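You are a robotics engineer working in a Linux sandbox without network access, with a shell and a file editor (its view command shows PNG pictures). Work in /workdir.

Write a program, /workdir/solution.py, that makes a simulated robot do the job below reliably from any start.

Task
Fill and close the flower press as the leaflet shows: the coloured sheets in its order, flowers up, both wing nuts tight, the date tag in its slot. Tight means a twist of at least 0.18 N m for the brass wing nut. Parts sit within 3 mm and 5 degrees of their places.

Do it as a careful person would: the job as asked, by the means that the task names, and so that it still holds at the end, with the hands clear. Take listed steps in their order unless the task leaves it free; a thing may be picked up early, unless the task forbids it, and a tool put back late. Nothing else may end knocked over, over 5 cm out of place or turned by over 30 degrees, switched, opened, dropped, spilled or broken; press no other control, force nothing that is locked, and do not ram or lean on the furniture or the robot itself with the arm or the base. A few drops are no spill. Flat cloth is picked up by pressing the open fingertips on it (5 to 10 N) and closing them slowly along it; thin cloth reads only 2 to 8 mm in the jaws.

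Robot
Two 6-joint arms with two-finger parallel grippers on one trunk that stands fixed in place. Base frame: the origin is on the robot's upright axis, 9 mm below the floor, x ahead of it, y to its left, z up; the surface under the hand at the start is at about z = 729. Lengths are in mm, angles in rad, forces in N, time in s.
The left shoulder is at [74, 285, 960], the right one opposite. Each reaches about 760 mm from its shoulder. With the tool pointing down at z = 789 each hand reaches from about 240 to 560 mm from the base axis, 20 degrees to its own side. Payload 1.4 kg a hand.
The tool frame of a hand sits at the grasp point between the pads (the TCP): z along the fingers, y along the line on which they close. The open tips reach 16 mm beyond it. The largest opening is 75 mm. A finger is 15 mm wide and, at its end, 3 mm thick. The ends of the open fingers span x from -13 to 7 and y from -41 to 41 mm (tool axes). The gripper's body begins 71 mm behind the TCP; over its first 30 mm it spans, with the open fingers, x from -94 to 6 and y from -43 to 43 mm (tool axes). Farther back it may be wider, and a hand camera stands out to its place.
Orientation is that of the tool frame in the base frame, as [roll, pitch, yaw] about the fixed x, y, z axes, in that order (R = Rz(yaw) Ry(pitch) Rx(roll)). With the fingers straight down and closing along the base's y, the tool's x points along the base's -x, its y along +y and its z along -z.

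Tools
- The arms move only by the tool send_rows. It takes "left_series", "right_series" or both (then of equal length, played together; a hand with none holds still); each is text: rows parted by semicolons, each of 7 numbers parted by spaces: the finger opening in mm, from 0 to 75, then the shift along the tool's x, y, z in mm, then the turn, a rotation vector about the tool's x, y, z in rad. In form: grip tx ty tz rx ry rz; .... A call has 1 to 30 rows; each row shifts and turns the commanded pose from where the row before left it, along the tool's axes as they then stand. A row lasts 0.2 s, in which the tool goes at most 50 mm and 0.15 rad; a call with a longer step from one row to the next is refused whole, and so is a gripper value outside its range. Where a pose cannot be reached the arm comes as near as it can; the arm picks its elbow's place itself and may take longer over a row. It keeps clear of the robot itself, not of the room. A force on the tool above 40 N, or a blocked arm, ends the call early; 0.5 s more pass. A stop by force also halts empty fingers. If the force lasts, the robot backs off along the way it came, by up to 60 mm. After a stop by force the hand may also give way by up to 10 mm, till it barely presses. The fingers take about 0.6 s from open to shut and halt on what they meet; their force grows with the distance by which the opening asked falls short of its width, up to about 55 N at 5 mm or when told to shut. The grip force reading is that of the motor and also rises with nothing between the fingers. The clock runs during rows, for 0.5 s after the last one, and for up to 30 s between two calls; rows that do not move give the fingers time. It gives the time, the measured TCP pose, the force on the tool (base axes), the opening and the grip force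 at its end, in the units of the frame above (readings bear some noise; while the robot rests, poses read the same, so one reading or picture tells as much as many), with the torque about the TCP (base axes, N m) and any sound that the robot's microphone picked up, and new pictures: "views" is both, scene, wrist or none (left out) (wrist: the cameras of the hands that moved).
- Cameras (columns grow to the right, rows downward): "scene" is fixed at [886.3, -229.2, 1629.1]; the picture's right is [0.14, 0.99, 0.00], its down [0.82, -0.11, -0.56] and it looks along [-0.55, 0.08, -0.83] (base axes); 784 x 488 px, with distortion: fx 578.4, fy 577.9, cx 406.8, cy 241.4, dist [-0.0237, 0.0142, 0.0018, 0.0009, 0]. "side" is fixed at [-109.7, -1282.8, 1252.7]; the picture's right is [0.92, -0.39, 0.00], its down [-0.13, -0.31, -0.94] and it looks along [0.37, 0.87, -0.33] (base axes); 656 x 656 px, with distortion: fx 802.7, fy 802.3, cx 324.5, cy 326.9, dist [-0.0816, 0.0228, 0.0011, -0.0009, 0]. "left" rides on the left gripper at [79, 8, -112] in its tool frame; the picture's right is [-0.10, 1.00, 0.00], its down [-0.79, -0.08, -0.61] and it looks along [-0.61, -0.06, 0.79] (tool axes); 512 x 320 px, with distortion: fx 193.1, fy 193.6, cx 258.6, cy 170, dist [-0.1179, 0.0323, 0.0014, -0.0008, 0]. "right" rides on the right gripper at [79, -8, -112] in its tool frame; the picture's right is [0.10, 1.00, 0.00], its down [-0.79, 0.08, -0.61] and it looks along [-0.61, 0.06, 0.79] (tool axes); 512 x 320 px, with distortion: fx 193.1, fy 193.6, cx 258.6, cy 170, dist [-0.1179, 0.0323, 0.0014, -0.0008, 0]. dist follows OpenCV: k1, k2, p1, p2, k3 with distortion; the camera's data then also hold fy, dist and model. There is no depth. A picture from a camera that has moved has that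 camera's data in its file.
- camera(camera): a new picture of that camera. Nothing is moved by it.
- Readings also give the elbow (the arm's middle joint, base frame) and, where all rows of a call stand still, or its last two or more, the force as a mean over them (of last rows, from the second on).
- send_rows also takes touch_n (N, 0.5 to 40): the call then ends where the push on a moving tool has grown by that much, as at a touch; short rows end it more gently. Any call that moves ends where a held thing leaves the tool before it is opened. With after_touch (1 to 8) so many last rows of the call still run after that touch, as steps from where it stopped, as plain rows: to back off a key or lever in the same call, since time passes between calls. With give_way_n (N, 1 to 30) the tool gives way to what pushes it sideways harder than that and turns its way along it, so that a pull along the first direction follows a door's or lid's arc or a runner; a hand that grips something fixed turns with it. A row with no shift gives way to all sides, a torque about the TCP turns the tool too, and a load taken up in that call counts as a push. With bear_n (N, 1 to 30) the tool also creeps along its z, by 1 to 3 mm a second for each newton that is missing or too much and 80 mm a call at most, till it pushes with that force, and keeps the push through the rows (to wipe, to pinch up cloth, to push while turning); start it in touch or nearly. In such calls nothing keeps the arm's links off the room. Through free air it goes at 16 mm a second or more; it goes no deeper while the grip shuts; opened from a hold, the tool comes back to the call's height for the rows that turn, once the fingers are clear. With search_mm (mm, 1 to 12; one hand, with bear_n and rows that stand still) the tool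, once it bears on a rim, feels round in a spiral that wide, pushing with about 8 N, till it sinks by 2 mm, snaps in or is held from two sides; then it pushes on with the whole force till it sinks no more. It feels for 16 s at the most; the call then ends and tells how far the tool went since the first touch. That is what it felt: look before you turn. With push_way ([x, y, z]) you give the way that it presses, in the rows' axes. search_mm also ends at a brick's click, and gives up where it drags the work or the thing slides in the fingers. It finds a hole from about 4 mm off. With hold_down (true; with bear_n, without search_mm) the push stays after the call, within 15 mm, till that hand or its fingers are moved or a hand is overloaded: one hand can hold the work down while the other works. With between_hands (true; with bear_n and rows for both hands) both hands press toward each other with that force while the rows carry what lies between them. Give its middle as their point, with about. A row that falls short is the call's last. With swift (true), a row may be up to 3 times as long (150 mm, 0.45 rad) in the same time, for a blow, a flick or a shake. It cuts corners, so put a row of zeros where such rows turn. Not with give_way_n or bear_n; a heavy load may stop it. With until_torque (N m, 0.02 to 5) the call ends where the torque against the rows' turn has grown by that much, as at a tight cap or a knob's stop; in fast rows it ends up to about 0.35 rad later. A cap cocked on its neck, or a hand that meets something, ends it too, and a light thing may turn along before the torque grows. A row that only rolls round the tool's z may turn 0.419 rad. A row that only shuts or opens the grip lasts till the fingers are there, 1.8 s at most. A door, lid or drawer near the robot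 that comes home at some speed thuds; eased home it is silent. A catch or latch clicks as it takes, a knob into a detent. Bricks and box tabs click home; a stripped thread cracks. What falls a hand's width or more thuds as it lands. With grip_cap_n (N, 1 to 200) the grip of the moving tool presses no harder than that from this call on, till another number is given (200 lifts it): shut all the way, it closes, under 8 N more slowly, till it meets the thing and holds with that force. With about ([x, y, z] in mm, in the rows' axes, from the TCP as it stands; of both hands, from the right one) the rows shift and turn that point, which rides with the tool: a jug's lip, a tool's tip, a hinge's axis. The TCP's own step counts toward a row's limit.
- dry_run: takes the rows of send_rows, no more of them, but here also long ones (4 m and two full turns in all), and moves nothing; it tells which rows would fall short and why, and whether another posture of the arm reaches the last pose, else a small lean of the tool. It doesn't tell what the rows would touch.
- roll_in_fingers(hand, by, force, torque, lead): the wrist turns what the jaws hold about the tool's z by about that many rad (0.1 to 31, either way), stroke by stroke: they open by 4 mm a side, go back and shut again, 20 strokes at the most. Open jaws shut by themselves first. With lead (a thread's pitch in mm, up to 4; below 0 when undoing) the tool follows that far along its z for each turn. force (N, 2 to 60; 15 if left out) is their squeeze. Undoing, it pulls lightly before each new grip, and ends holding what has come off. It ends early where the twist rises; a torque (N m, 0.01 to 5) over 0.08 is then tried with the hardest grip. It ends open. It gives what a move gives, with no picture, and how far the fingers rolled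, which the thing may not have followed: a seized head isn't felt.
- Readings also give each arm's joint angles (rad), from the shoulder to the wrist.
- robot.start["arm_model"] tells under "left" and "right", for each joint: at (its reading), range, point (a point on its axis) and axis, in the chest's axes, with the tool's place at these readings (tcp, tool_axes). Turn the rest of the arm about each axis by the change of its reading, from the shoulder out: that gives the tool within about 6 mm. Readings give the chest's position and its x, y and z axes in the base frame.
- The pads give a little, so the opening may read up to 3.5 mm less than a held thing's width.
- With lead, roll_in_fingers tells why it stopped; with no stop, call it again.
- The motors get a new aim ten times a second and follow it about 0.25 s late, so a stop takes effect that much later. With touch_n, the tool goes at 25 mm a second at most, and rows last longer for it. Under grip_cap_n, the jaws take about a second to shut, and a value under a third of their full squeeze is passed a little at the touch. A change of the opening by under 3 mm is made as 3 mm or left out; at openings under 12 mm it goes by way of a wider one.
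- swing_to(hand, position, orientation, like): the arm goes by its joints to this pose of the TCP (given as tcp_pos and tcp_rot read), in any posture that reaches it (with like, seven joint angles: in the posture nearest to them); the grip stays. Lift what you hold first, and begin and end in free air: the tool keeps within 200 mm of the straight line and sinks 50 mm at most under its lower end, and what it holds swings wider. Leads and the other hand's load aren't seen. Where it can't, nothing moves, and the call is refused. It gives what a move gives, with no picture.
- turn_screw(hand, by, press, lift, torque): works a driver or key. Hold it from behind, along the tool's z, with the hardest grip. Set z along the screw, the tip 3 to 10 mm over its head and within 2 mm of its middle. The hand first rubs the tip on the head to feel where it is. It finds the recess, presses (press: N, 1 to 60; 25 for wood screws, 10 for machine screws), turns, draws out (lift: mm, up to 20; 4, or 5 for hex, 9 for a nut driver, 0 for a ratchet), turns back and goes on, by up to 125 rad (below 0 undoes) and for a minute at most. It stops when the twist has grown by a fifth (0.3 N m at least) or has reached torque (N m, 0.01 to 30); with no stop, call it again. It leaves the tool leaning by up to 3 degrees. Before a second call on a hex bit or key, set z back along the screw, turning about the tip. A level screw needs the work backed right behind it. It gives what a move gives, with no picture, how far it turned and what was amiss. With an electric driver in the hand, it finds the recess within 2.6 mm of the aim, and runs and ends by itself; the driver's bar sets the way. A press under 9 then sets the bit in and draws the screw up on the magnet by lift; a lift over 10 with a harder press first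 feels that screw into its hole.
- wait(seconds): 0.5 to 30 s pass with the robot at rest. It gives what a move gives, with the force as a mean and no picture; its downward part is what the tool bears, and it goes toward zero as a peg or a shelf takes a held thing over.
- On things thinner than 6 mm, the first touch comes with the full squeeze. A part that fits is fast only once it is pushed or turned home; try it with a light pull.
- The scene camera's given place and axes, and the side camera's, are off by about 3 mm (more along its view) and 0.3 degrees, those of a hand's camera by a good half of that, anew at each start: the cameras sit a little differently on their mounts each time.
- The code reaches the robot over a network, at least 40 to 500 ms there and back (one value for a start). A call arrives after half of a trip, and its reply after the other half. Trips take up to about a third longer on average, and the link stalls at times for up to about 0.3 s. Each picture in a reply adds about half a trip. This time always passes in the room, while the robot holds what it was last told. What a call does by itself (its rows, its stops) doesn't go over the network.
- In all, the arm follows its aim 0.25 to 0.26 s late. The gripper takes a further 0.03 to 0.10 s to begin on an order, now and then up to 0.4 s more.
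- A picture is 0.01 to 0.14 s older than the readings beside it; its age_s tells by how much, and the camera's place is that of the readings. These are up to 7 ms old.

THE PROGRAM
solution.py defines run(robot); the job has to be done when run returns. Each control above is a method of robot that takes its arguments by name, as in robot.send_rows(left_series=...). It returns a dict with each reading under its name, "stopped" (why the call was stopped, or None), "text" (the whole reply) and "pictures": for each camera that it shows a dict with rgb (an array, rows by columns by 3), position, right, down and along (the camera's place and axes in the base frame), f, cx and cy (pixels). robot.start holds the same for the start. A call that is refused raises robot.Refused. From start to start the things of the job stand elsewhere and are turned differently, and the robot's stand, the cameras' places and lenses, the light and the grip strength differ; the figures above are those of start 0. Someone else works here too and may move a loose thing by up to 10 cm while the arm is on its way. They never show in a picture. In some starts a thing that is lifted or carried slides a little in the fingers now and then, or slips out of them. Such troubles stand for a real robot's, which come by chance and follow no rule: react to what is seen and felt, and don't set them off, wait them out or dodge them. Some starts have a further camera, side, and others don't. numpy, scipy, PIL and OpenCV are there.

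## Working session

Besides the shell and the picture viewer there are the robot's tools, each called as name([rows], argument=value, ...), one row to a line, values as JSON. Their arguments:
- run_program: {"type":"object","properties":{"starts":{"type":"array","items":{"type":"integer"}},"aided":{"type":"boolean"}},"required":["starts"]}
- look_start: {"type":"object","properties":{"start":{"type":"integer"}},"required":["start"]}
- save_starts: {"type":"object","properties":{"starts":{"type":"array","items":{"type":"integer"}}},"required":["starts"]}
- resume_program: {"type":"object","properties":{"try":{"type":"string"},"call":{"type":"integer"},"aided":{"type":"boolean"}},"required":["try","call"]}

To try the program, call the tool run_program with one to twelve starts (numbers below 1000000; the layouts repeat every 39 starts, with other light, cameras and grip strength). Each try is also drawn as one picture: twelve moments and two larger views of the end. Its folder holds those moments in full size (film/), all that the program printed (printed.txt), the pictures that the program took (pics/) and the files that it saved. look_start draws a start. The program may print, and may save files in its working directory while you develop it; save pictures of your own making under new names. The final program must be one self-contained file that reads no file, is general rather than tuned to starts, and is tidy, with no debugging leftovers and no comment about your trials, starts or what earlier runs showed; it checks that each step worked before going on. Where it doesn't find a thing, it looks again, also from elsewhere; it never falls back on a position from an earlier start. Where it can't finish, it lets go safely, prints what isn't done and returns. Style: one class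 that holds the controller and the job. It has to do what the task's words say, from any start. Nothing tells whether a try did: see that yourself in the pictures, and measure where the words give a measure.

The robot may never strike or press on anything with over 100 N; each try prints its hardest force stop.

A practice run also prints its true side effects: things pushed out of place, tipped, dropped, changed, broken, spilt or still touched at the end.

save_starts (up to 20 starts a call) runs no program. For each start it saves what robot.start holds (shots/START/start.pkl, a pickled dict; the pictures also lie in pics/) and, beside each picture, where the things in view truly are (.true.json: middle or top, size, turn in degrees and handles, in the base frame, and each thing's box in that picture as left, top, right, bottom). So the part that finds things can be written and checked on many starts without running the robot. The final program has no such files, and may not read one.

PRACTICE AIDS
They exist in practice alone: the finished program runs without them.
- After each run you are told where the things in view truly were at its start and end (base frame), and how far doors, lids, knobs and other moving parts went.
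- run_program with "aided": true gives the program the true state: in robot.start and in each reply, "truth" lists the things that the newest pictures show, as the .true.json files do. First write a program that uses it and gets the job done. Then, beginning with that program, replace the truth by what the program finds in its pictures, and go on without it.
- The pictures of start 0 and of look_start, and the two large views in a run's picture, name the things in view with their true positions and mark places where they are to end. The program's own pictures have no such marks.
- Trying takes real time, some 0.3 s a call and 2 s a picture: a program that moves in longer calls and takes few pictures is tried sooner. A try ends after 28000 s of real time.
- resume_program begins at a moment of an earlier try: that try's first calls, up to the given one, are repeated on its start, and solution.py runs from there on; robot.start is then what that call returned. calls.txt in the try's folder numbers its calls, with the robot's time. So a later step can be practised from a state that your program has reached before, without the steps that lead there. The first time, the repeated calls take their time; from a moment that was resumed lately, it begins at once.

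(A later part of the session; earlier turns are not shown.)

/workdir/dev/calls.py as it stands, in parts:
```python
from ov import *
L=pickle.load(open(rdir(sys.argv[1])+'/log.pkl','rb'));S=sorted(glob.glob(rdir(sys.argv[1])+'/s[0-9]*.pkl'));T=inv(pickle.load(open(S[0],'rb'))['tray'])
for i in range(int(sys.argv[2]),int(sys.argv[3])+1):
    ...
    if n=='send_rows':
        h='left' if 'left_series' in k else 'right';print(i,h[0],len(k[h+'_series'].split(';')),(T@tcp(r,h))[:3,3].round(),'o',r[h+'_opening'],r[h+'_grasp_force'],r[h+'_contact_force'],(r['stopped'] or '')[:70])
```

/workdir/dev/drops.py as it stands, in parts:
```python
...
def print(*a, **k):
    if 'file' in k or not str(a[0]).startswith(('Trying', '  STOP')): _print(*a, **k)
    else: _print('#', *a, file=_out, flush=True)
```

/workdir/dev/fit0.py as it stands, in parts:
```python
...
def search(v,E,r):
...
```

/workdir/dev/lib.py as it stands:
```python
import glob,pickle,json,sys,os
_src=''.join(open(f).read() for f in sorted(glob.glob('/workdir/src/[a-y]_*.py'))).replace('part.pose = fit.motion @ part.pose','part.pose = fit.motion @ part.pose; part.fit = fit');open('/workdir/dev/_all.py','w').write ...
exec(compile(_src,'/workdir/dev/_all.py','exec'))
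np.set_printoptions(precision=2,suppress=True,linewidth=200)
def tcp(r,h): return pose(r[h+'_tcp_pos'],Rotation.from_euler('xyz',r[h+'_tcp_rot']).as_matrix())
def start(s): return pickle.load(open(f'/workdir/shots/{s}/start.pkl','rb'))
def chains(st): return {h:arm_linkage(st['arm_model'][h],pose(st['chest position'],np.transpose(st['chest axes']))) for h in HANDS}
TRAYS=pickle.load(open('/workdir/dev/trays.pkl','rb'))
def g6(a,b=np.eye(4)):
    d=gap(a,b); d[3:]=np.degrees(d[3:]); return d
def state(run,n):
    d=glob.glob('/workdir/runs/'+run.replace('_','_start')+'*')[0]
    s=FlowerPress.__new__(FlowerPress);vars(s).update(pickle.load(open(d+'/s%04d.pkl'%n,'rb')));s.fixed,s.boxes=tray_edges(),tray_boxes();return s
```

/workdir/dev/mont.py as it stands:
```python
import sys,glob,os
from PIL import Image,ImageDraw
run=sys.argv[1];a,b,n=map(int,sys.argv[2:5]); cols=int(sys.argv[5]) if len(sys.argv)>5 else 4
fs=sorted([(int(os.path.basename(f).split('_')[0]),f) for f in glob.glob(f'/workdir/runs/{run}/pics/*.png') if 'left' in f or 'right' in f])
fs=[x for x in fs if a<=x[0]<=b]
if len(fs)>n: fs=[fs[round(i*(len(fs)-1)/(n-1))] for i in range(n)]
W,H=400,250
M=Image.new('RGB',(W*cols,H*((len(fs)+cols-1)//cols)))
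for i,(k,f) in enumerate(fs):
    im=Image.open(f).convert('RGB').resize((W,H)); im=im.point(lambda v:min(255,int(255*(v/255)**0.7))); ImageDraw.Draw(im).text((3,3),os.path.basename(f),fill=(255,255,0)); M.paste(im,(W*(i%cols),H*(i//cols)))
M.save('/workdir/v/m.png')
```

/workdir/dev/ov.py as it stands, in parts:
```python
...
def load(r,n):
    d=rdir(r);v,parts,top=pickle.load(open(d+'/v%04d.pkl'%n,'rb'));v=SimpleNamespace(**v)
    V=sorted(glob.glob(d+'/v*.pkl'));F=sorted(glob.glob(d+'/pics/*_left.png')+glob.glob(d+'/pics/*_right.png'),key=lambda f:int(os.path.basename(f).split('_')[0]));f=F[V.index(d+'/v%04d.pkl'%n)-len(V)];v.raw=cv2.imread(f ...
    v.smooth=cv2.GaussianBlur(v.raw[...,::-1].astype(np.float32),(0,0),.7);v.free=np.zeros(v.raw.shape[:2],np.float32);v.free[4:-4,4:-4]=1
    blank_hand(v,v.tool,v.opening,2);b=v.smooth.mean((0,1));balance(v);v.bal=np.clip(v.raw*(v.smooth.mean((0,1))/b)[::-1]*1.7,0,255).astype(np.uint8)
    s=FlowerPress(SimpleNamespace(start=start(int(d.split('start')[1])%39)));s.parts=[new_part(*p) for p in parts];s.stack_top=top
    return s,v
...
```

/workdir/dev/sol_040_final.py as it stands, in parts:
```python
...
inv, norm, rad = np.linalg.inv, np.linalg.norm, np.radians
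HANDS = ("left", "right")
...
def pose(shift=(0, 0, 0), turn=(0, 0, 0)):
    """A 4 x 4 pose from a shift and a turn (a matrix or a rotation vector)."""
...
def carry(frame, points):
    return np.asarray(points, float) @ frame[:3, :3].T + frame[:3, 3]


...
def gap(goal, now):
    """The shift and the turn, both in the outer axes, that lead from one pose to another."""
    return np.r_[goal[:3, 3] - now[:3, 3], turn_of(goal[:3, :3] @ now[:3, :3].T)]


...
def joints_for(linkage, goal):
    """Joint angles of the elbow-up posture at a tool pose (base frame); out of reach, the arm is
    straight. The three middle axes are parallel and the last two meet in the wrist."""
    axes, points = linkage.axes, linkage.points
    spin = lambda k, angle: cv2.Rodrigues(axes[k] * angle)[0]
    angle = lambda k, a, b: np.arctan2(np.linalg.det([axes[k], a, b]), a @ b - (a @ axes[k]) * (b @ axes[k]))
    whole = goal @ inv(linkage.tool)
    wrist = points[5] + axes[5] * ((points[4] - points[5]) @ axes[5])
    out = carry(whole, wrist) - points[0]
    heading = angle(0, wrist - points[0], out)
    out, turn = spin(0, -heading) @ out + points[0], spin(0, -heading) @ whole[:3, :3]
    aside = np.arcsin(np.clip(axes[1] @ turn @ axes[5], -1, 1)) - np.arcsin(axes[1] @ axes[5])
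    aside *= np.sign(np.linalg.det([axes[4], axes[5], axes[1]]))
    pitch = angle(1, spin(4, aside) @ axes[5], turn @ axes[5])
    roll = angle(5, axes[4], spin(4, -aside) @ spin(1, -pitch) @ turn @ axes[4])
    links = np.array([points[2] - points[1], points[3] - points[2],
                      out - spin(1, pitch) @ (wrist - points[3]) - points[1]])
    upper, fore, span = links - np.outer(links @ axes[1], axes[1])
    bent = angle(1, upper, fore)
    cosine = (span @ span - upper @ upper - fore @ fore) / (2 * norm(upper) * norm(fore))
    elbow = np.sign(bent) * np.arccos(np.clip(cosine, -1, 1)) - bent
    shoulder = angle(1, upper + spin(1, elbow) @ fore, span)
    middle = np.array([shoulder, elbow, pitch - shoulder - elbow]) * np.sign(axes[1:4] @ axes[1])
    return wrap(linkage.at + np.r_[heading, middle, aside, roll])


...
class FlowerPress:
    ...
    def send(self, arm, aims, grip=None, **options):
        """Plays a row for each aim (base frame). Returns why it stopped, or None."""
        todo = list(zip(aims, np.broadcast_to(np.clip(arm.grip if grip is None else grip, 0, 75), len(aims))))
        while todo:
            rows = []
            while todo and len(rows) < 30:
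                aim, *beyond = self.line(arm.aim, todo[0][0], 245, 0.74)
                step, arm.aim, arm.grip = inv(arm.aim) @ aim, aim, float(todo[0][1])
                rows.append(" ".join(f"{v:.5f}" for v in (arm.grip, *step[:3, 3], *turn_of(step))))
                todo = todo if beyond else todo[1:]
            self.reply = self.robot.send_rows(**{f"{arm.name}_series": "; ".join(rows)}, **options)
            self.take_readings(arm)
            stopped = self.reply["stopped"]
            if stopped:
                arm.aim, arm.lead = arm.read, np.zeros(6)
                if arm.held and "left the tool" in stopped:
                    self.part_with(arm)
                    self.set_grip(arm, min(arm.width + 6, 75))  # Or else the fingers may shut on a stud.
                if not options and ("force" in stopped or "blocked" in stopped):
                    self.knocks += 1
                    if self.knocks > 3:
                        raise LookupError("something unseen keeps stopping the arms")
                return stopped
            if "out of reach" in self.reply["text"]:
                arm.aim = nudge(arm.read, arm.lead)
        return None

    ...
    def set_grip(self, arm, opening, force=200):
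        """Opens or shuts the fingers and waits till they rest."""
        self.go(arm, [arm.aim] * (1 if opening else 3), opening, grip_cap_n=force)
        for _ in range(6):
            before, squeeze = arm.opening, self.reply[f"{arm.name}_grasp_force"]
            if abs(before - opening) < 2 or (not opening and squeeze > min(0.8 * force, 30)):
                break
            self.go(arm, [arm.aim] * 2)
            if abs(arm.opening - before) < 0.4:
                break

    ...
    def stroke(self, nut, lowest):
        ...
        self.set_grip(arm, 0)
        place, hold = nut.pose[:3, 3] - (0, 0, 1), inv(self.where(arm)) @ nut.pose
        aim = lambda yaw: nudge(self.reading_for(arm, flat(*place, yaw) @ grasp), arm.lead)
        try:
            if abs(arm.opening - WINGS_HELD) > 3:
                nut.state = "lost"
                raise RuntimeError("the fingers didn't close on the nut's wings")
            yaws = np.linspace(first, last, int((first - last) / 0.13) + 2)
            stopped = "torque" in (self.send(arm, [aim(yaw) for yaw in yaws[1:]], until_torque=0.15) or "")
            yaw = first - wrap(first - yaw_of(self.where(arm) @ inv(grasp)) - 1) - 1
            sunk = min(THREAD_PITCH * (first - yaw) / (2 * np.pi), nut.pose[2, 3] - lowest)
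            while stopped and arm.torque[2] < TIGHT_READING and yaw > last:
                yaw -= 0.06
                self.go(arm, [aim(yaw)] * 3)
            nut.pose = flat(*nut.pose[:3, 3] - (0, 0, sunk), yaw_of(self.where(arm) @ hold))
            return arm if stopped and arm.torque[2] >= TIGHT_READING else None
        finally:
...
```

View /workdir/v/m.png

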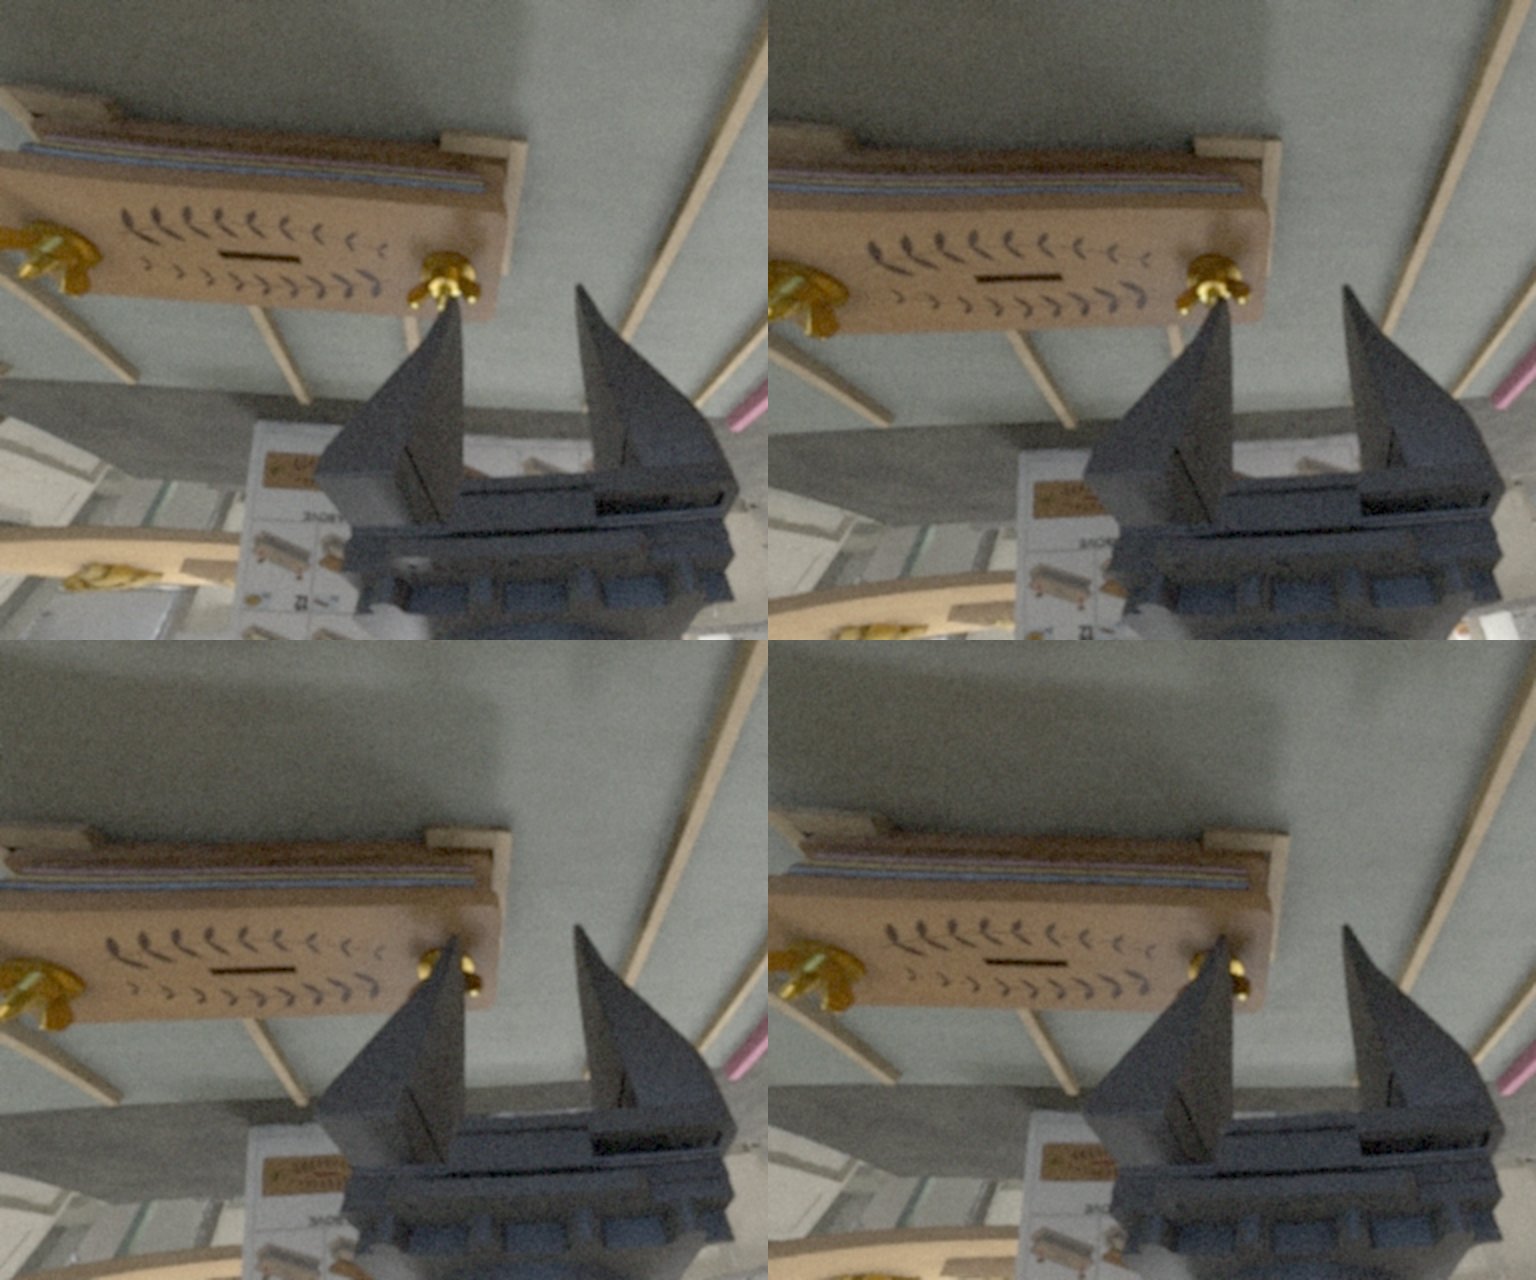

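```bash
cd /workdir/dev && cat t_press.py; cat rec.py | head -50; sed -n 1,30p ov.py
```

```text
# t_press.py RUN_START n... : six-way fit of the top board in single views
from ov import *
for n in map(int,sys.argv[2:]):
    s,v=load(sys.argv[1],n);p=[p for p in s.parts if p.kind=='top'][0];p.pose=flat(0,0,p.pose[2,3])
    for q in s.parts:
        if q.kind in('nut','washer'): q.state='lost'
    a=s.refit(p,[v],np.multiply(SLIDING,.1),least=0)
    r=s.refit(p,[v],(3,3,3,.04,.04,.04),wide=True,least=0);print(n,'%.2f %.2f'%(a,r),p.fit.found,np.round(g6(p.pose),1))


# ---- development only
import pickle, time, traceback
np.set_printoptions(precision=2, suppress=True, linewidth=200)
def g6(a, b=np.eye(4)):
    d = gap(a, b); d[3:] = np.degrees(d[3:]); return d
def _strip(r):
    r = dict(r); r['pictures'] = {k: {a: b for a, b in p.items() if a != 'rgb'} for k, p in r.get('pictures', {}).items()}; return r
class Rec:
    def __init__(s, robot):
        s.r = robot; s.start = robot.start; s.Refused = robot.Refused; s.log = [('start', {}, _strip(robot.start))]; s.n = 0; s.spent = 0
    def __getattr__(s, name):
        def call(**kw):
            s.n += 1; t = time.time()
            try: r = getattr(s.r, name)(**kw)
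            except s.Refused as e:
                s.log.append((name, kw, str(e))); raise
            s.spent += time.time() - t
            s.log.append((name, kw, _strip(r)))
            if r.get('stopped'): print('  STOP', s.n, r['stopped'])
            return r
        return call
_run = run
def run(robot):
    r = Rec(robot); t = time.time()
    try: globals().get('experiment', _run)(r)
    except Exception: print(traceback.format_exc()[-700:])
    finally:
        pickle.dump(r.log, open('log.pkl', 'wb')); print('calls', r.n, 'real %.0f s, of it robot %.0f s' % (time.time() - t, r.spent))
from lib import *
from mont import mont
def rdir(r): return glob.glob('/workdir/runs/%s*'%r)[0] if '_' not in r else glob.glob('/workdir/runs/%s_start%s'%tuple(r.split('_')))[0]
def load(r,n):
    d=rdir(r);v,parts,top=pickle.load(open(d+'/v%04d.pkl'%n,'rb'));v=SimpleNamespace(**v)
    V=sorted(glob.glob(d+'/v*.pkl'));F=sorted(glob.glob(d+'/pics/*_left.png')+glob.glob(d+'/pics/*_right.png'),key=lambda f:int(os.path.basename(f).split('_')[0]));f=F[V.index(d+'/v%04d.pkl'%n)-len(V)];v.raw=cv2.imread(f)
    v.smooth=cv2.GaussianBlur(v.raw[...,::-1].astype(np.float32),(0,0),.7);v.free=np.zeros(v.raw.shape[:2],np.float32);v.free[4:-4,4:-4]=1
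    blank_hand(v,v.tool,v.opening,2);b=v.smooth.mean((0,1));balance(v);v.bal=np.clip(v.raw*(v.smooth.mean((0,1))/b)[::-1]*1.7,0,255).astype(np.uint8)
    s=FlowerPress(SimpleNamespace(start=start(int(d.split('start')[1])%39)));s.parts=[new_part(*p) for p in parts];s.stack_top=top
    return s,v
def draw(s,v,k=2,box=None,only=None):
    im=cv2.resize(v.bal,None,fx=k,fy=k,interpolation=cv2.INTER_CUBIC)
    E=[(s.in_view(v,s.fixed),(0,255,0))]+[(s.edges_of(v,p),(255,255,0) if p.state in('loose','placed') else (255,0,255)) for p in s.parts if (only is None or any(p is q for q in only)) and not(p.state=='lost' and not p.pose[:3,3].any())]
    for e,c in E:
        if len(e):
            px=project(v,e[:,:3])
            for p in px[sample(v.free,px)>.99]: cv2.circle(im,tuple(((p+.5)*k).astype(int).tolist()),1,c,-1)
    if box: x,y,r=box;im=np.pad(im,((r*k,r*k),(r*k,r*k),(0,0)))[int(y)*k:(int(y)+2*r)*k,int(x)*k:(int(x)+2*r)*k]
    return im.copy()
if __name__=='__main__':
    a=sys.argv[1:];z=a[1].startswith('z');ims=[]
    for n in map(int,a[1+z:]):
        s,v=load(a[0],n);r=int(a[1][1:]) if z else 0
        im=draw(s,v,max(1,150//r),(*project(v,carry(v.tool,(0,0,12))),r)) if z else draw(s,v,2 if len(a)<3 else 1)
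        cv2.putText(im,str(n),(4,14),0,.5,(0,255,255),1);ims.append(im)
    mont(ims,'/workdir/v/m.png',4 if z else 2)
```

```bash
cd /workdir/dev && cat > t_tight.py <<'E'
# t_tight.py runs... : travel of the grip point during strokes and last twists
from ov import *
rows=[];full=[]
for pat in sys.argv[1:]:
  for d in sorted(glob.glob('/workdir/runs/%s*'%pat)):
    if not os.path.exists(d+'/log.pkl'): continue
    L=pickle.load(open(d+'/log.pkl','rb'))
    for i,(n,k,r) in enumerate(L):
        if 'until_torque' in k:
            h='left' if 'left_series' in k else 'right'
            P=lambda r:carry(tcp(r,h),(2,0,12)); p0=P(L[i-1][2]); T0=tcp(L[i-1][2],h)
            j=i
            while L[j+1][0]=='send_rows' and 'grip_cap_n' not in L[j+1][1]: j+=1
            D=np.array([P(L[q][2])-p0 for q in range(i,j+1)]);F=np.array([L[q][2][h+'_contact_force'] for q in range(i,j+1)])
            pitch=np.degrees(np.arccos(-T0[2,2]))
            x=(os.path.basename(d).replace('start',''),i,h[0],round(pitch),j-i,D[0].round(1),D[-1].round(1),F[0].round(),F[-1].round(),L[i][2][h+'_torque'][2],L[j][2][h+'_torque'][2])
            (rows if r['stopped'] else full).append(x)
print(len(rows),len(full))
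for name,R in(('full',full),('stopped',rows)):
    for c,l in((5,'D0'),(6,'D1'),(7,'F0'),(8,'F1')):
        A=np.array([r[c] for r in R]);print(name,l,'side',np.percentile(norm(A[:,:2],axis=1),[50,90,99,100]).round(1),'z',np.percentile(A[:,2],[0,1,10,50,90,99,100]).round(1))
print('steps',np.bincount([r[4] for r in rows]))
for r in sorted(rows,key=lambda r:-norm(r[6][:2]))[:10]:print(*r)
print()
for r in sorted(rows,key=lambda r:-r[6][2])[:10]:print(*r)
E
python3 t_tight.py 036 037 038 039 041
```

```text
Traceback (most recent call last):
AttributeError: '_idat' object has no attribute 'fileno'

During handling of the above exception, another exception occurred:

Traceback (most recent call last):
  File "/workdir/dev/t_tight.py", line 2, in <module>
    from ov import *
  File "/workdir/dev/ov.py", line 2, in <module>
    from mont import mont
  File "/workdir/dev/mont.py", line 11, in <module>
    M.save('/workdir/v/m.png')
    ~~~~~~^^^^^^^^^^^^^^^^^^^^
ValueError: cannot write empty image
```

```bash
cd /workdir/dev && mv mont.py sheet.py && cat > mont.py <<'E'
import numpy as np, cv2
def mont(ims, path, cols):
    h, w = max(i.shape[0] for i in ims), max(i.shape[1] for i in ims); cols = min(cols, len(ims))
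    M = np.zeros((h * -(-len(ims) // cols), w * cols, 3), np.uint8)
    for k, i in enumerate(ims): M[k // cols * h:, k % cols * w:][:i.shape[0], :i.shape[1]] = i
    cv2.imwrite(path, M)
E
python3 t_tight.py 036 037 038 039 041
```

```text
116 954
full D0 side [ 6.9  9.1 11.2 12.9] z [-6.2 -2.2 -1.4 -0.5  0.2  2.7  5.5]
full D1 side [ 6.9  9.1 11.2 12.9] z [-6.2 -2.2 -1.4 -0.5  0.2  2.7  5.5]
full F0 side [4.5 7.2 8.9 9.4] z [-1. -1.  0.  2.  5.  8. 11.]
full F1 side [4.5 7.2 8.9 9.4] z [-1. -1.  0.  2.  5.  8. 11.]
stopped D0 side [1.8 5.9 8.4 9.8] z [-1.7 -0.7 -0.3  0.2  0.6  1.1  1.1]
stopped D1 side [ 2.8  6.3  9.3 10.5] z [-2.2 -1.7 -0.6  0.1  0.6  1.4  2.8]
stopped F0 side [2.2 7.  8.9 9.4] z [-2. -2. -1.  2.  3.  4.  4.]
stopped F1 side [4.5 6.7 8.6 8.6] z [-3.  -2.8 -1.   2.   5.   6.8  7. ]
steps [ 0  0 31  4  7  9 11 17 23 12  2]
038_271 668 r 13 5 [-9.   3.8 -0. ] [-9.5  4.5 -0.3] [-0.  0.  3.] [-3. -3.  2.] -0.2 0.28
041_5039 709 r 10 9 [-6.3  4.6 -1.7] [-6.5  6.8 -2.2] [1. 1. 3.] [-2. -2.  1.] -0.19 0.39
037_222 698 r 12 7 [-7.7 -1.6 -0.2] [-8.8 -0.1  0.1] [1. 2. 0.] [-5. -4. -2.] -0.18 0.37
041_5058 680 r 12 6 [-8.4  0.5 -0.3] [-8.   0.7 -0.6] [4. 4. 3.] [-3. -3.  3.] -0.19 0.35
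038_267 662 r 12 8 [-2.3  7.8 -0.3] [-1.2  7.3 -0.7] [3. 2. 3.] [-5. -2.  3.] -0.21 0.36
037_224 559 l 10 7 [-4.   5.2  0. ] [-3.5  6.4 -0.3] [-1.  0.  2.] [-6.  3. -1.] -0.21 0.35
036_216 645 r 13 8 [-6.1  2.4  0.1] [-6.6  2.9 -0. ] [1. 1. 3.] [-5. -1.  0.] -0.2 0.35
037_227 613 r 14 8 [-5.2 -2.2  0.5] [-7.  -1.6 -0. ] [2. 2. 2.] [-4. -2.  1.] -0.2 0.35
041_5054 535 r 13 8 [-5.7  4.8  0.3] [-4.6  5.2  0.2] [-0. -0.  3.] [-1. -1.  2.] -0.19 0.38
039_5034 624 r 10 7 [-4.6  4.5 -0.6] [-4.3  4.8 -0.8] [2. 2. 2.] [3. 2. 3.] -0.18 0.35

036_215 736 r 12 8 [-0.1  2.7 -0.1] [-0.2  2.   2.8] [-0. -1.  2.] [-6. -5. -3.] -0.14 0.36
039_5033 731 l 11 7 [-5.5  0.8  1.1] [-5.6 -0.2  1.4] [ 6. -3.  4.] [-8.  3. -3.] -0.2 0.35
039_5038 486 r 16 8 [-2.1  1.8  0.7] [-2.3  2.5  1.3] [-3. -1. -0.] [3. 2. 2.] -0.18 0.35
039_5034 640 l 9 2 [-0.6  0.2  0.1] [-0.5 -0.1  1.2] [-4.  3. -0.] [-2. -1. -0.] -0.3 0.37
038_253 499 r 15 6 [-2.9  3.1  1.1] [-1.4  2.5  1. ] [4. 3. 2.] [-2. -1.  2.] -0.15 0.36
036_246 457 r 13 7 [-2.5  0.3  0.7] [-2.1 -0.1  0.9] [-2. -2.  1.] [ 1. -0. -2.] -0.16 0.35
038_253 652 r 15 8 [-1.5  1.   0.6] [-2.7  0.6  0.9] [-5. -1.  0.] [ 2. -1.  5.] -0.17 0.35
036_214 687 r 15 9 [-1.9  0.7  0.5] [-3.   1.2  0.8] [-2.  1.  3.] [2. 1. 3.] -0.2 0.36
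037_230 495 r 15 8 [-1.7  0.2  0.3] [-2.2 -0.8  0.7] [-2. -1.  2.] [5. 3. 2.] -0.2 0.37
038_252 631 r 14 2 [-0.1  0.4  0.3] [1.  0.2 0.7] [-7. -5. -2.] [-7. -5. -2.] -0.32 0.35
```

```bash
cd /workdir && cat > solution.py <<'E'
def run(robot):
    s = robot.start
    for k in ("t", "stopped", "right_tcp_pos", "right_tcp_rot", "right_contact_force", "right_torque", "right_opening", "right_joint angles"):
        print(k, s.get(k))
    print(s.get("text", "")[:300])
E
```

```text
(no output)
```

resume_program(try="040_start5039", call=761)

```text
start 5039: the program ran to its end; ended at 1845 s after 0 calls; force stops 0; side effects: press nut is still touched; picture: runs/042_start5039/film.png
truly, at the start (base frame, mm): corrugated spacer middle [282.0, 185.0, 737.0], turned -86.0 degrees; daisy blotter sheet middle [495.0, -291.0, 736.0], turned -86.0 degrees; corrugated spacer middle [372.0, 191.0, 737.0], turned -86.0 degrees; violet blotter sheet middle [315.0, -304.0, 736.0], turned -86.0 degrees; corrugated spacer middle [462.0, 198.0, 737.0], turned -86.0 degrees; poppy blotter sheet middle [585.0, -285.0, 736.0], turned -86.0 degrees; corrugated spacer middle [551.0, 204.0, 737.0], turned -86.0 degrees; fern blotter sheet middle [405.0, -297.0, 736.0], turned -86.0 degrees; corrugated spacer middle [506.0, -45.0, 737.0], turned -86.0 degrees; flower press top middle [588.0, -39.0, 741.0], turned -86.0 degrees; brass washer middle [305.0, -4.0, 735.0], turned -86.0 degrees; brass washer middle [312.0, -113.0, 735.0], turned -86.0 degrees; date tag middle [309.0, -58.0, 750.0], turned -86.0 degrees; brass wing nut middle [455.0, 84.0, 732.0], turned 2.0 degrees; brass wing nut middle [233.0, -135.0, 721.0], turned 52.0 degrees; flower press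 base middle [421.0, -51.0, 762.0], turned -86.0 degrees
truly, at the end (base frame, mm): corrugated spacer middle [422.0, -50.0, 741.0], turned -86.0 degrees; daisy blotter sheet middle [422.0, -51.0, 744.0], turned -86.0 degrees; corrugated spacer middle [422.0, -49.0, 747.0], turned -86.0 degrees; violet blotter sheet middle [422.0, -51.0, 750.0], turned -86.0 degrees; corrugated spacer middle [421.0, -50.0, 753.0], turned -86.0 degrees; poppy blotter sheet middle [421.0, -49.0, 756.0], turned -86.0 degrees; corrugated spacer middle [421.0, -50.0, 764.0], turned -86.0 degrees; fern blotter sheet middle [421.0, -51.0, 761.0], turned -86.0 degrees; corrugated spacer middle [422.0, -50.0, 758.0], turned 94.0 degrees; flower press top middle [421.0, -50.0, 772.0], turned -86.0 degrees; brass washer middle [416.0, 28.0, 780.0], turned -79.0 degrees; brass washer middle [427.0, -128.0, 780.0], turned -85.0 degrees; date tag middle [309.0, -58.0, 750.0], turned -86.0 degrees; brass wing nut middle [417.0, 28.0, 789.0], turned -72.0 degrees; brass wing nut middle [427.0, -128.0, 789.0], turned -132.0 degrees; flower press base middle [422.0, -50.0, 762.0], turned -86.0 degrees
truly, parts that move: badge press lever turns from 0 (shut) to 70 (open) degrees: -0 at the start, -0 to -0 on the way, -0 at the end
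t 1844.4
stopped stopped in row 22 (right hand): the torque grew by the amount asked; the commanded pose is now the measured one
right_tcp_pos [425.2, -115.9, 805.7]
right_tcp_rot [3.107, 0.274, 2.457]
right_contact_force [1.9, 1.5, 3.4]
right_torque [0.14, -0.11, -0.2]
right_opening 29.4
right_joint angles [0.466, 0.616, 0.0, 1.712, 0.668, 1.805, 1.129]
t: 1844.4
left_tcp_pos: [199.0, 141.3, 1239.1]
left_tcp_rot: [3.117, 0.871, 2.375]
left_contact_force: [0.2, -0.2, 0.1]
left_torque: [0.02, -0.02, -0.01]
left_opening: 44.3
left_grasp_force: 0.0
left_joint angles: [0.96, -0.339, 0.0, 1.098, 1.524, 1.742, 0.126]
left_elbow: [21.0, 355.8, 1209.2]
righ
```

resume_program(try="040_start5039", call=769)

```text
start 5039: the program ran to its end; ended at 1856 s after 0 calls; force stops 0; side effects: press nut is still touched; picture: runs/043_start5039/film.png
truly, at the start (base frame, mm): corrugated spacer middle [282.0, 185.0, 737.0], turned -86.0 degrees; daisy blotter sheet middle [495.0, -291.0, 736.0], turned -86.0 degrees; corrugated spacer middle [372.0, 191.0, 737.0], turned -86.0 degrees; violet blotter sheet middle [315.0, -304.0, 736.0], turned -86.0 degrees; corrugated spacer middle [462.0, 198.0, 737.0], turned -86.0 degrees; poppy blotter sheet middle [585.0, -285.0, 736.0], turned -86.0 degrees; corrugated spacer middle [551.0, 204.0, 737.0], turned -86.0 degrees; fern blotter sheet middle [405.0, -297.0, 736.0], turned -86.0 degrees; corrugated spacer middle [506.0, -45.0, 737.0], turned -86.0 degrees; flower press top middle [588.0, -39.0, 741.0], turned -86.0 degrees; brass washer middle [305.0, -4.0, 735.0], turned -86.0 degrees; brass washer middle [312.0, -113.0, 735.0], turned -86.0 degrees; date tag middle [309.0, -58.0, 750.0],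 turned -86.0 degrees; brass wing nut middle [455.0, 84.0, 732.0], turned 2.0 degrees; brass wing nut middle [233.0, -135.0, 721.0], turned 52.0 degrees; flower press base middle [421.0, -51.0, 762.0], turned -86.0 degrees
truly, at the end (base frame, mm): corrugated spacer middle [421.0, -50.0, 741.0], turned -87.0 degrees; daisy blotter sheet middle [421.0, -51.0, 744.0], turned -87.0 degrees; corrugated spacer middle [421.0, -49.0, 747.0], turned -86.0 degrees; violet blotter sheet middle [421.0, -51.0, 750.0], turned -87.0 degrees; corrugated spacer middle [421.0, -51.0, 753.0], turned -87.0 degrees; poppy blotter sheet middle [421.0, -49.0, 756.0], turned -86.0 degrees; fern blotter sheet middle [421.0, -51.0, 761.0], turned -86.0 degrees; corrugated spacer middle [422.0, -50.0, 759.0], turned 94.0 degrees; flower press top middle [421.0, -50.0, 772.0], turned -86.0 degrees; brass washer middle [416.0, 28.0, 780.0], turned -79.0 degrees; brass washer middle [426.0, -128.0, 780.0], turned -85.0 degrees; date tag middle [309.0, -58.0, 750.0], turned -86.0 degrees; brass wing nut middle [417.0, 28.0, 789.0], turned -73.0 degrees; brass wing nut middle [426.0, -128.0, 789.0], turned -155.0 degrees; flower press base middle [422.0, -50.0, 762.0], turned -86.0 degrees; flower press project board middle [433.0, -50.0, 728.0], turned -86.0 degrees
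t 1856.0
stopped None
right_tcp_pos [425.3, -114.9, 805.5]
right_tcp_rot [3.081, 0.255, 2.044]
right_contact_force [-3.0, -1.7, -0.1]
right_torque [0.04, -0.09, 0.33]
right_opening 29.4
right_joint angles [0.466, 0.625, 0.0, 1.696, 0.756, 1.824, 1.548]
t: 1856.0
left_tcp_pos: [198.9, 141.3, 1239.1]
left_tcp_rot: [3.117, 0.871, 2.375]
left_contact_force: [0.2, -0.1, 0.1]
left_mean force: [0.63, 0.1, 0.0]
left_torque: [0.0, 0.01, -0.03]
left_opening: 44.3
left_grasp_force: 0.1
left_joint angles: [0.96, -0.339, 0.0, 1.098, 1.524, 1.742, 0.126]
left_e
```

resume_program(try="040_start5039", call=770)

```text
start 5039: the program ran to its end; ended at 1857 s after 0 calls; force stops 0; side effects: none; picture: runs/044_start5039/film.png
truly, at the start (base frame, mm): corrugated spacer middle [282.0, 185.0, 737.0], turned -86.0 degrees; daisy blotter sheet middle [495.0, -291.0, 736.0], turned -86.0 degrees; corrugated spacer middle [372.0, 191.0, 737.0], turned -86.0 degrees; violet blotter sheet middle [315.0, -304.0, 736.0], turned -86.0 degrees; corrugated spacer middle [462.0, 198.0, 737.0], turned -86.0 degrees; poppy blotter sheet middle [585.0, -285.0, 736.0], turned -86.0 degrees; corrugated spacer middle [551.0, 204.0, 737.0], turned -86.0 degrees; fern blotter sheet middle [405.0, -297.0, 736.0], turned -86.0 degrees; corrugated spacer middle [506.0, -45.0, 737.0], turned -86.0 degrees; flower press top middle [588.0, -39.0, 741.0], turned -86.0 degrees; brass washer middle [305.0, -4.0, 735.0], turned -86.0 degrees; brass washer middle [312.0, -113.0, 735.0], turned -86.0 degrees; date tag middle [309.0, -58.0, 750.0], turned -86.0 degrees; brass wing nut middle [455.0, 84.0, 732.0], turned 2.0 degrees; brass wing nut middle [233.0, -135.0, 721.0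], turned 52.0 degrees; flower press base middle [421.0, -51.0, 762.0], turned -86.0 degrees
truly, at the end (base frame, mm): corrugated spacer middle [421.0, -50.0, 741.0], turned -87.0 degrees; daisy blotter sheet middle [421.0, -51.0, 744.0], turned -87.0 degrees; corrugated spacer middle [421.0, -49.0, 747.0], turned -86.0 degrees; violet blotter sheet middle [421.0, -51.0, 750.0], turned -87.0 degrees; corrugated spacer middle [421.0, -51.0, 753.0], turned -87.0 degrees; poppy blotter sheet middle [421.0, -49.0, 756.0], turned -86.0 degrees; fern blotter sheet middle [421.0, -51.0, 761.0], turned -86.0 degrees; corrugated spacer middle [421.0, -50.0, 758.0], turned 94.0 degrees; flower press top middle [421.0, -50.0, 772.0], turned -86.0 degrees; brass washer middle [416.0, 28.0, 780.0], turned -79.0 degrees; brass washer middle [426.0, -128.0, 780.0], turned -85.0 degrees; date tag middle [309.0, -58.0, 750.0], turned -86.0 degrees; brass wing nut middle [417.0, 28.0, 789.0], turned -73.0 degrees; brass wing nut middle [426.0, -128.0, 789.0], turned -155.0 degrees; flower press base middle [421.0, -50.0, 762.0], turned -86.0 degrees; flower press project board middle [433.0, -50.0, 728.0], turned -86.0 degrees
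t 1857.3
stopped None
right_tcp_pos [425.5, -114.6, 805.0]
right_tcp_rot [3.074, 0.253, 2.012]
right_contact_force [1.4, 1.0, 0.0]
right_torque [0.02, 0.03, 0.02]
right_opening 44.4
right_joint angles [0.468, 0.623, 0.0, 1.7, 0.756, 1.826, 1.581]
t: 1857.3
left_tcp_pos: [198.9, 141.3, 1239.1]
left_tcp_rot: [3.117, 0.871, 2.375]
left_contact_force: [0.2, -0.1, 0.1]
left_mean force: [0.61, 0.12, 0.01]
left_torque: [0.0, 0.01, -0.03]
left_opening: 44.3
left_grasp_force: 0.1
left_joint angles: [0.96, -0.339, 0.0, 1.098, 1.524, 1.742, 0.126]
left
```

resume_program(try="040_start5039", call=771)

```text
start 5039: the program ran to its end; ended at 1859 s after 0 calls; force stops 0; side effects: none; picture: runs/045_start5039/film.png
truly, at the start (base frame, mm): corrugated spacer middle [282.0, 185.0, 737.0], turned -86.0 degrees; daisy blotter sheet middle [495.0, -291.0, 736.0], turned -86.0 degrees; corrugated spacer middle [372.0, 191.0, 737.0], turned -86.0 degrees; violet blotter sheet middle [315.0, -304.0, 736.0], turned -86.0 degrees; corrugated spacer middle [462.0, 198.0, 737.0], turned -86.0 degrees; poppy blotter sheet middle [585.0, -285.0, 736.0], turned -86.0 degrees; corrugated spacer middle [551.0, 204.0, 737.0], turned -86.0 degrees; fern blotter sheet middle [405.0, -297.0, 736.0], turned -86.0 degrees; corrugated spacer middle [506.0, -45.0, 737.0], turned -86.0 degrees; flower press top middle [588.0, -39.0, 741.0], turned -86.0 degrees; brass washer middle [305.0, -4.0, 735.0], turned -86.0 degrees; brass washer middle [312.0, -113.0, 735.0], turned -86.0 degrees; date tag middle [309.0, -58.0, 750.0], turned -86.0 degrees; brass wing nut middle [455.0, 84.0, 732.0], turned 2.0 degrees; brass wing nut middle [233.0, -135.0, 721.0],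 turned 52.0 degrees; flower press base middle [421.0, -51.0, 762.0], turned -86.0 degrees
truly, at the end (base frame, mm): corrugated spacer middle [421.0, -50.0, 741.0], turned -87.0 degrees; daisy blotter sheet middle [421.0, -51.0, 744.0], turned -87.0 degrees; corrugated spacer middle [421.0, -49.0, 747.0], turned -86.0 degrees; violet blotter sheet middle [421.0, -51.0, 750.0], turned -87.0 degrees; corrugated spacer middle [421.0, -51.0, 753.0], turned -87.0 degrees; poppy blotter sheet middle [421.0, -49.0, 756.0], turned -86.0 degrees; fern blotter sheet middle [421.0, -51.0, 761.0], turned -86.0 degrees; corrugated spacer middle [421.0, -50.0, 758.0], turned 94.0 degrees; flower press top middle [421.0, -50.0, 772.0], turned -86.0 degrees; brass washer middle [416.0, 28.0, 780.0], turned -79.0 degrees; brass washer middle [426.0, -128.0, 780.0], turned -85.0 degrees; date tag middle [309.0, -58.0, 750.0], turned -86.0 degrees; brass wing nut middle [417.0, 28.0, 789.0], turned -73.0 degrees; brass wing nut middle [426.0, -128.0, 789.0], turned -155.0 degrees; flower press base middle [421.0, -50.0, 762.0], turned -86.0 degrees; flower press project board middle [433.0, -50.0, 728.0], turned -86.0 degrees
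t 1859.1
stopped None
right_tcp_pos [424.9, -115.2, 821.9]
right_tcp_rot [3.079, 0.253, 2.011]
right_contact_force [0.5, 0.5, -2.8]
right_torque [0.02, -0.01, 0.02]
right_opening 44.4
right_joint angles [0.468, 0.593, 0.0, 1.674, 0.815, 1.826, 1.583]
t: 1859.1
left_tcp_pos: [198.9, 141.3, 1239.1]
left_tcp_rot: [3.117, 0.871, 2.375]
left_contact_force: [0.2, -0.1, 0.1]
left_mean force: [0.61, 0.12, 0.01]
left_torque: [0.0, 0.01, -0.03]
left_opening: 44.3
left_grasp_force: 0.1
left_joint angles: [0.96, -0.339, 0.0, 1.098, 1.524, 1.742, 0.126]
left
```

```bash
cd /workdir && cat > solution.py <<'E'
def run(robot):
    s = robot.start
    for k in ("t", "stopped", "left_tcp_pos", "left_tcp_rot", "left_contact_force", "left_torque", "left_opening", "left_joint angles"):
        print(k, s.get(k))
E
ls runs/040_start5039/pics | grep json | awk -F_ '$1>=560 && $1<=730' | while read f; do python3 -c "
import json,sys;d=json.load(open('runs/040_start5039/pics/$f'));print('$f'[:5],*[round(x) for x in d['position']],end=' | ')"; done
```

```text
565_l 378 -72 912 | 567_l 378 -72 891 | 582_l 349 -66 818 | 585_l 348 -65 808 | 587_l 345 -63 806 | 592_l 233 190 819 | 594_l 242 191 805 | 599_l 377 265 890 | 602_l 313 154 885 | 604_l 432 155 884 | 606_l 382 103 876 | 608_l 380 102 867 | 613_l 370 191 906 | 615_l 371 192 895 | 620_l 316 227 889 | 623_l 375 119 881 | 626_l 416 251 890 | 628_l 377 184 908 | 630_l 379 182 900 | 636_l 228 184 786 | 638_l 229 186 774 | 644_l 375 118 882 | 647_l 315 226 890 | 649_l 248 201 841 | 651_l 247 203 833 | 653_l 248 202 833 | 657_l 249 201 814 | 659_l 249 200 832 | 661_l 323 -44 930 | 663_l 229 198 847 | 665_l 248 201 826 | 671_l 372 119 883 | 674_l 310 228 889 | 676_l 246 200 843 | 678_l 249 202 831 | 680_l 248 200 832 | 683_l 248 201 814 | 685_l 248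 200 832 | 687_l 331 -67 895 | 689_l 317 -72 899 | 691_l 316 -71 898 | 693_l 318 -70 897 | 695_l 318 -71 897 | 697_l 316 -69 894 | 699_l 315 -70 898 | 701_l 319 -71 896 | 703_l 317 -69 896 | 706_l 318 -69 888 | 708_l 318 -69 884 | 712_l 320 -70 895 | 714_l 309 -66 878 | 716_l 309 -66 857 | 722_r 417 -226 928 | 724_r 407 -220 906 | 730_r 445 -218 927 | 
```

resume_program(try="040_start5039", call=774)

```text
start 5039: the program ran to its end; ended at 1873 s after 0 calls; force stops 0; side effects: none; picture: runs/046_start5039/film.png
truly, at the start (base frame, mm): corrugated spacer middle [282.0, 185.0, 737.0], turned -86.0 degrees; daisy blotter sheet middle [495.0, -291.0, 736.0], turned -86.0 degrees; corrugated spacer middle [372.0, 191.0, 737.0], turned -86.0 degrees; violet blotter sheet middle [315.0, -304.0, 736.0], turned -86.0 degrees; corrugated spacer middle [462.0, 198.0, 737.0], turned -86.0 degrees; poppy blotter sheet middle [585.0, -285.0, 736.0], turned -86.0 degrees; corrugated spacer middle [551.0, 204.0, 737.0], turned -86.0 degrees; fern blotter sheet middle [405.0, -297.0, 736.0], turned -86.0 degrees; corrugated spacer middle [506.0, -45.0, 737.0], turned -86.0 degrees; flower press top middle [588.0, -39.0, 741.0], turned -86.0 degrees; brass washer middle [305.0, -4.0, 735.0], turned -86.0 degrees; brass washer middle [312.0, -113.0, 735.0], turned -86.0 degrees; date tag middle [309.0, -58.0, 750.0], turned -86.0 degrees; brass wing nut middle [455.0, 84.0, 732.0], turned 2.0 degrees; brass wing nut middle [233.0, -135.0, 721.0], turned 52.0 degrees; flower press base middle [421.0, -51.0, 762.0], turned -86.0 degrees
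truly, at the end (base frame, mm): corrugated spacer middle [421.0, -50.0, 741.0], turned -87.0 degrees; daisy blotter sheet middle [421.0, -51.0, 744.0], turned -87.0 degrees; corrugated spacer middle [421.0, -49.0, 747.0], turned -86.0 degrees; violet blotter sheet middle [421.0, -51.0, 750.0], turned -87.0 degrees; corrugated spacer middle [421.0, -51.0, 753.0], turned -87.0 degrees; poppy blotter sheet middle [421.0, -49.0, 756.0], turned -86.0 degrees; fern blotter sheet middle [421.0, -51.0, 761.0], turned -86.0 degrees; corrugated spacer middle [421.0, -50.0, 758.0], turned 94.0 degrees; flower press top middle [421.0, -50.0, 772.0], turned -86.0 degrees; brass washer middle [416.0, 28.0, 780.0], turned -79.0 degrees; brass washer middle [426.0, -128.0, 780.0], turned -85.0 degrees; date tag middle [309.0, -58.0, 750.0], turned -86.0 degrees; brass wing nut middle [417.0, 28.0, 789.0], turned -73.0 degrees; brass wing nut middle [426.0, -128.0, 789.0], turned -155.0 degrees; flower press base middle [421.0, -50.0, 762.0], turned -86.0 degrees; flower press project board middle [433.0, -50.0, 728.0], turned -86.0 degrees
truly, parts that move: badge press lever turns from 0 (shut) to 70 (open) degrees: -0 at the start, -0 to -0 on the way, -0 at the end
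t 1872.2
stopped None
left_tcp_pos [408.8, 54.1, 812.1]
left_tcp_rot [3.122, 0.225, -2.841]
left_contact_force [-1.9, 1.4, 0.5]
left_torque [0.07, 0.01, 0.03]
left_opening 44.3
left_joint angles [0.607, 0.714, 0.0, 1.513, 0.789, 1.761, 0.899]
```

```bash
cd /workdir/dev && cp sol_040_final.py ../solution.py && cat > t_lead.py <<'E'
# lead (aim minus reading) at each hand picture, and its jumps
from ov import *
R=[]
for pat in sys.argv[1:]:
  for d in sorted(glob.glob('/workdir/runs/%s*'%pat)):
    if not os.path.exists(d+'/log.pkl'): continue
    L=pickle.load(open(d+'/log.pkl','rb'));aim={h:tcp(L[0][2],h) for h in HANDS};last={h:None for h in HANDS};rows={h:0 for h in HANDS};oor={h:0 for h in HANDS}
    for i,(n,k,r) in enumerate(L):
        if n=='send_rows':
            h='left' if 'left_series' in k else 'right'
            for row in k[h+'_series'].split(';'):
                v=np.array(row.split(),float);aim[h]=aim[h]@pose(v[1:4],v[4:]);rows[h]+=1
            if r['stopped']: aim[h]=tcp(r,h);oor[h]=0
            if 'out of reach' in r['text']: oor[h]+=1;print('OOR',os.path.basename(d),i,[l for l in r['text'].split('\n') if 'out of reach' in l][0][:200])
        elif n=='camera' and k['camera'] in HANDS:
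            h=k['camera'];g=gap(aim[h],tcp(L[i-1][2],h)) if L[i-1][0]=='send_rows' else None
            if g is None: continue
            if last[h] is not None: R.append((os.path.basename(d).replace('start',''),i,h[0],rows[h],g[:3].round(1),(g-last[h])[:3].round(1),oor[h]))
            last[h]=g;rows[h]=0
for c in(4,5):
    A=np.array([r[c] for r in R if r[3]>16]);print(len(A),'side',np.percentile(norm(A[:,:2],axis=1),[50,90,99,99.9,100]).round(1),'z',np.percentile(A[:,2],[0,.1,1,10,50,90,99,99.9,100]).round(1))
for r in sorted(R,key=lambda r:-norm(r[5][:2]))[:12]:print(*r)
E
python3 t_lead.py 036 037 038 039 041 | tail -30; cat ../runs/04[1]_*/dbg.txt ../runs/03[6-9]_*/dbg.txt | grep ' look ' | python3 -c "
import sys,re,numpy as np
A=[];S=[]
for l in sys.stdin:
    if int(l.split()[0])<30: continue
    m=re.search(r' n(\d+) ([\d.]+) inn \[(.*?)\]',l);A.append(np.array(m[3].split(),float));S.append((int(m[1]),float(m[2])))
A=np.array(A);S=np.array(S);ok=(S[:,0]>30)&(S[:,1]>.65);print(len(A),(~ok).sum(),np.percentile(np.linalg.norm(A[ok],axis=1),[50,90,99,99.9,100]))"
```

```text
OOR 036_start212 23 left hand out of reach, approached as far as the arm can: row 12 (row 12: the arm would meet the robot's body; short by 10.0 mm and 0.0 rad)
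OOR 036_start212 36 left hand out of reach, approached as far as the arm can: row 10 (row 10: the arm would meet the robot's body; short by 1.0 mm and 0.052 rad)
OOR 036_start212 37 left hand out of reach, approached as far as the arm can: row 1 (row 1: the arm would meet the robot's body; short by 1.0 mm and 0.14 rad)
OOR 036_start218 470 right hand out of reach, approached as far as the arm can: row 14 (row 14: the arm would meet the robot's body; short by 0.0 mm and 0.07 rad)
OOR 038_start233 171 left hand out of reach, approached as far as the arm can: row 3 (row 3: the arm can't take that pose from this posture; short by 7.0 mm and 0.017 rad)
OOR 038_start233 175 left hand out of reach, approached as far as the arm can: row 1 (row 1: the arm can't take that pose from this posture; short by 7.0 mm and 0.0 rad)
OOR 038_start267 24 right hand out of reach, approached as far as the arm can: row 13 (row 13: the arm would meet the robot's body; short by 2.0 mm and 0.14 rad)
OOR 038_start267 25 right hand out of reach, approached as far as the arm can: row 1 (row 1: the arm would meet the robot's body; short by 6.0 mm and 0.122 rad)
OOR 039_start5035 904 left hand out of reach, approached as far as the arm can: row 2 (row 2: joint 4 at its end (1 is at the shoulder); short by 10.0 mm and 0.017 rad)
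OOR 041_start5055 636 left hand out of reach, approached as far as the arm can: row 15 (row 15: joint 6 at its end (1 is at the shoulder); short by 5.0 mm and 0.017 rad)
3757 side [  3.3   8.8 526.  775.6 955.2] z [-455.9 -157.7 -142.9   -5.6   -1.6    0.6    5.4    8.4   17. ]
3757 side [  1.2   4.  216.2 545.5 594.7] z [-421.4  -31.5   -8.1   -5.6   -0.5    1.4    5.2   26.   451. ]
038_267 146 r 55 [-759.4 -132.9 -139.5] [-422.2  418.8    2. ] 2
036_218 478 r 26 [-279.2 -171.5  -14.1] [-465.5 -339.7  -31. ] 1
038_267 212 r 21 [-346.1  -58.3 -143.7] [-16.1 547.7  -2.9] 2
038_267 101 r 58 [-166.3  -30.9 -146.7] [169.6 520.1  -4.8] 2
038_267 110 r 25 [-338.7 -551.6 -148.6] [-169.  -518.2   -3.8] 2
036_212 232 l 25 [-431.7  297.4  -64.7] [  3.9 544.4 -25.8] 2
038_267 175 r 24 [-337.4 -545.9 -148.4] [ 323.5 -436.5  -12.7] 2
036_212 223 l 56 [-423.1 -246.   -42.9] [  -7.  -543.2   16.6] 2
038_267 54 r 48 [-520.6  -90.1 -142.9] [-524.4 -117.9    5. ] 2
038_267 687 r 112 [-6.6  6.4 -3.6] [352.6 400.7 155.8] 0
038_267 521 r 51 [ -44.2   17.7 -150.6] [303.4 429.9  -3.9] 2
036_212 49 l 25 [-425.1  293.1  -64.7] [-419.4  279.1  -30.1] 2
9933 79 [ 0.65574385  1.65529454  4.24028301  8.70241206 34.58973836]
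```

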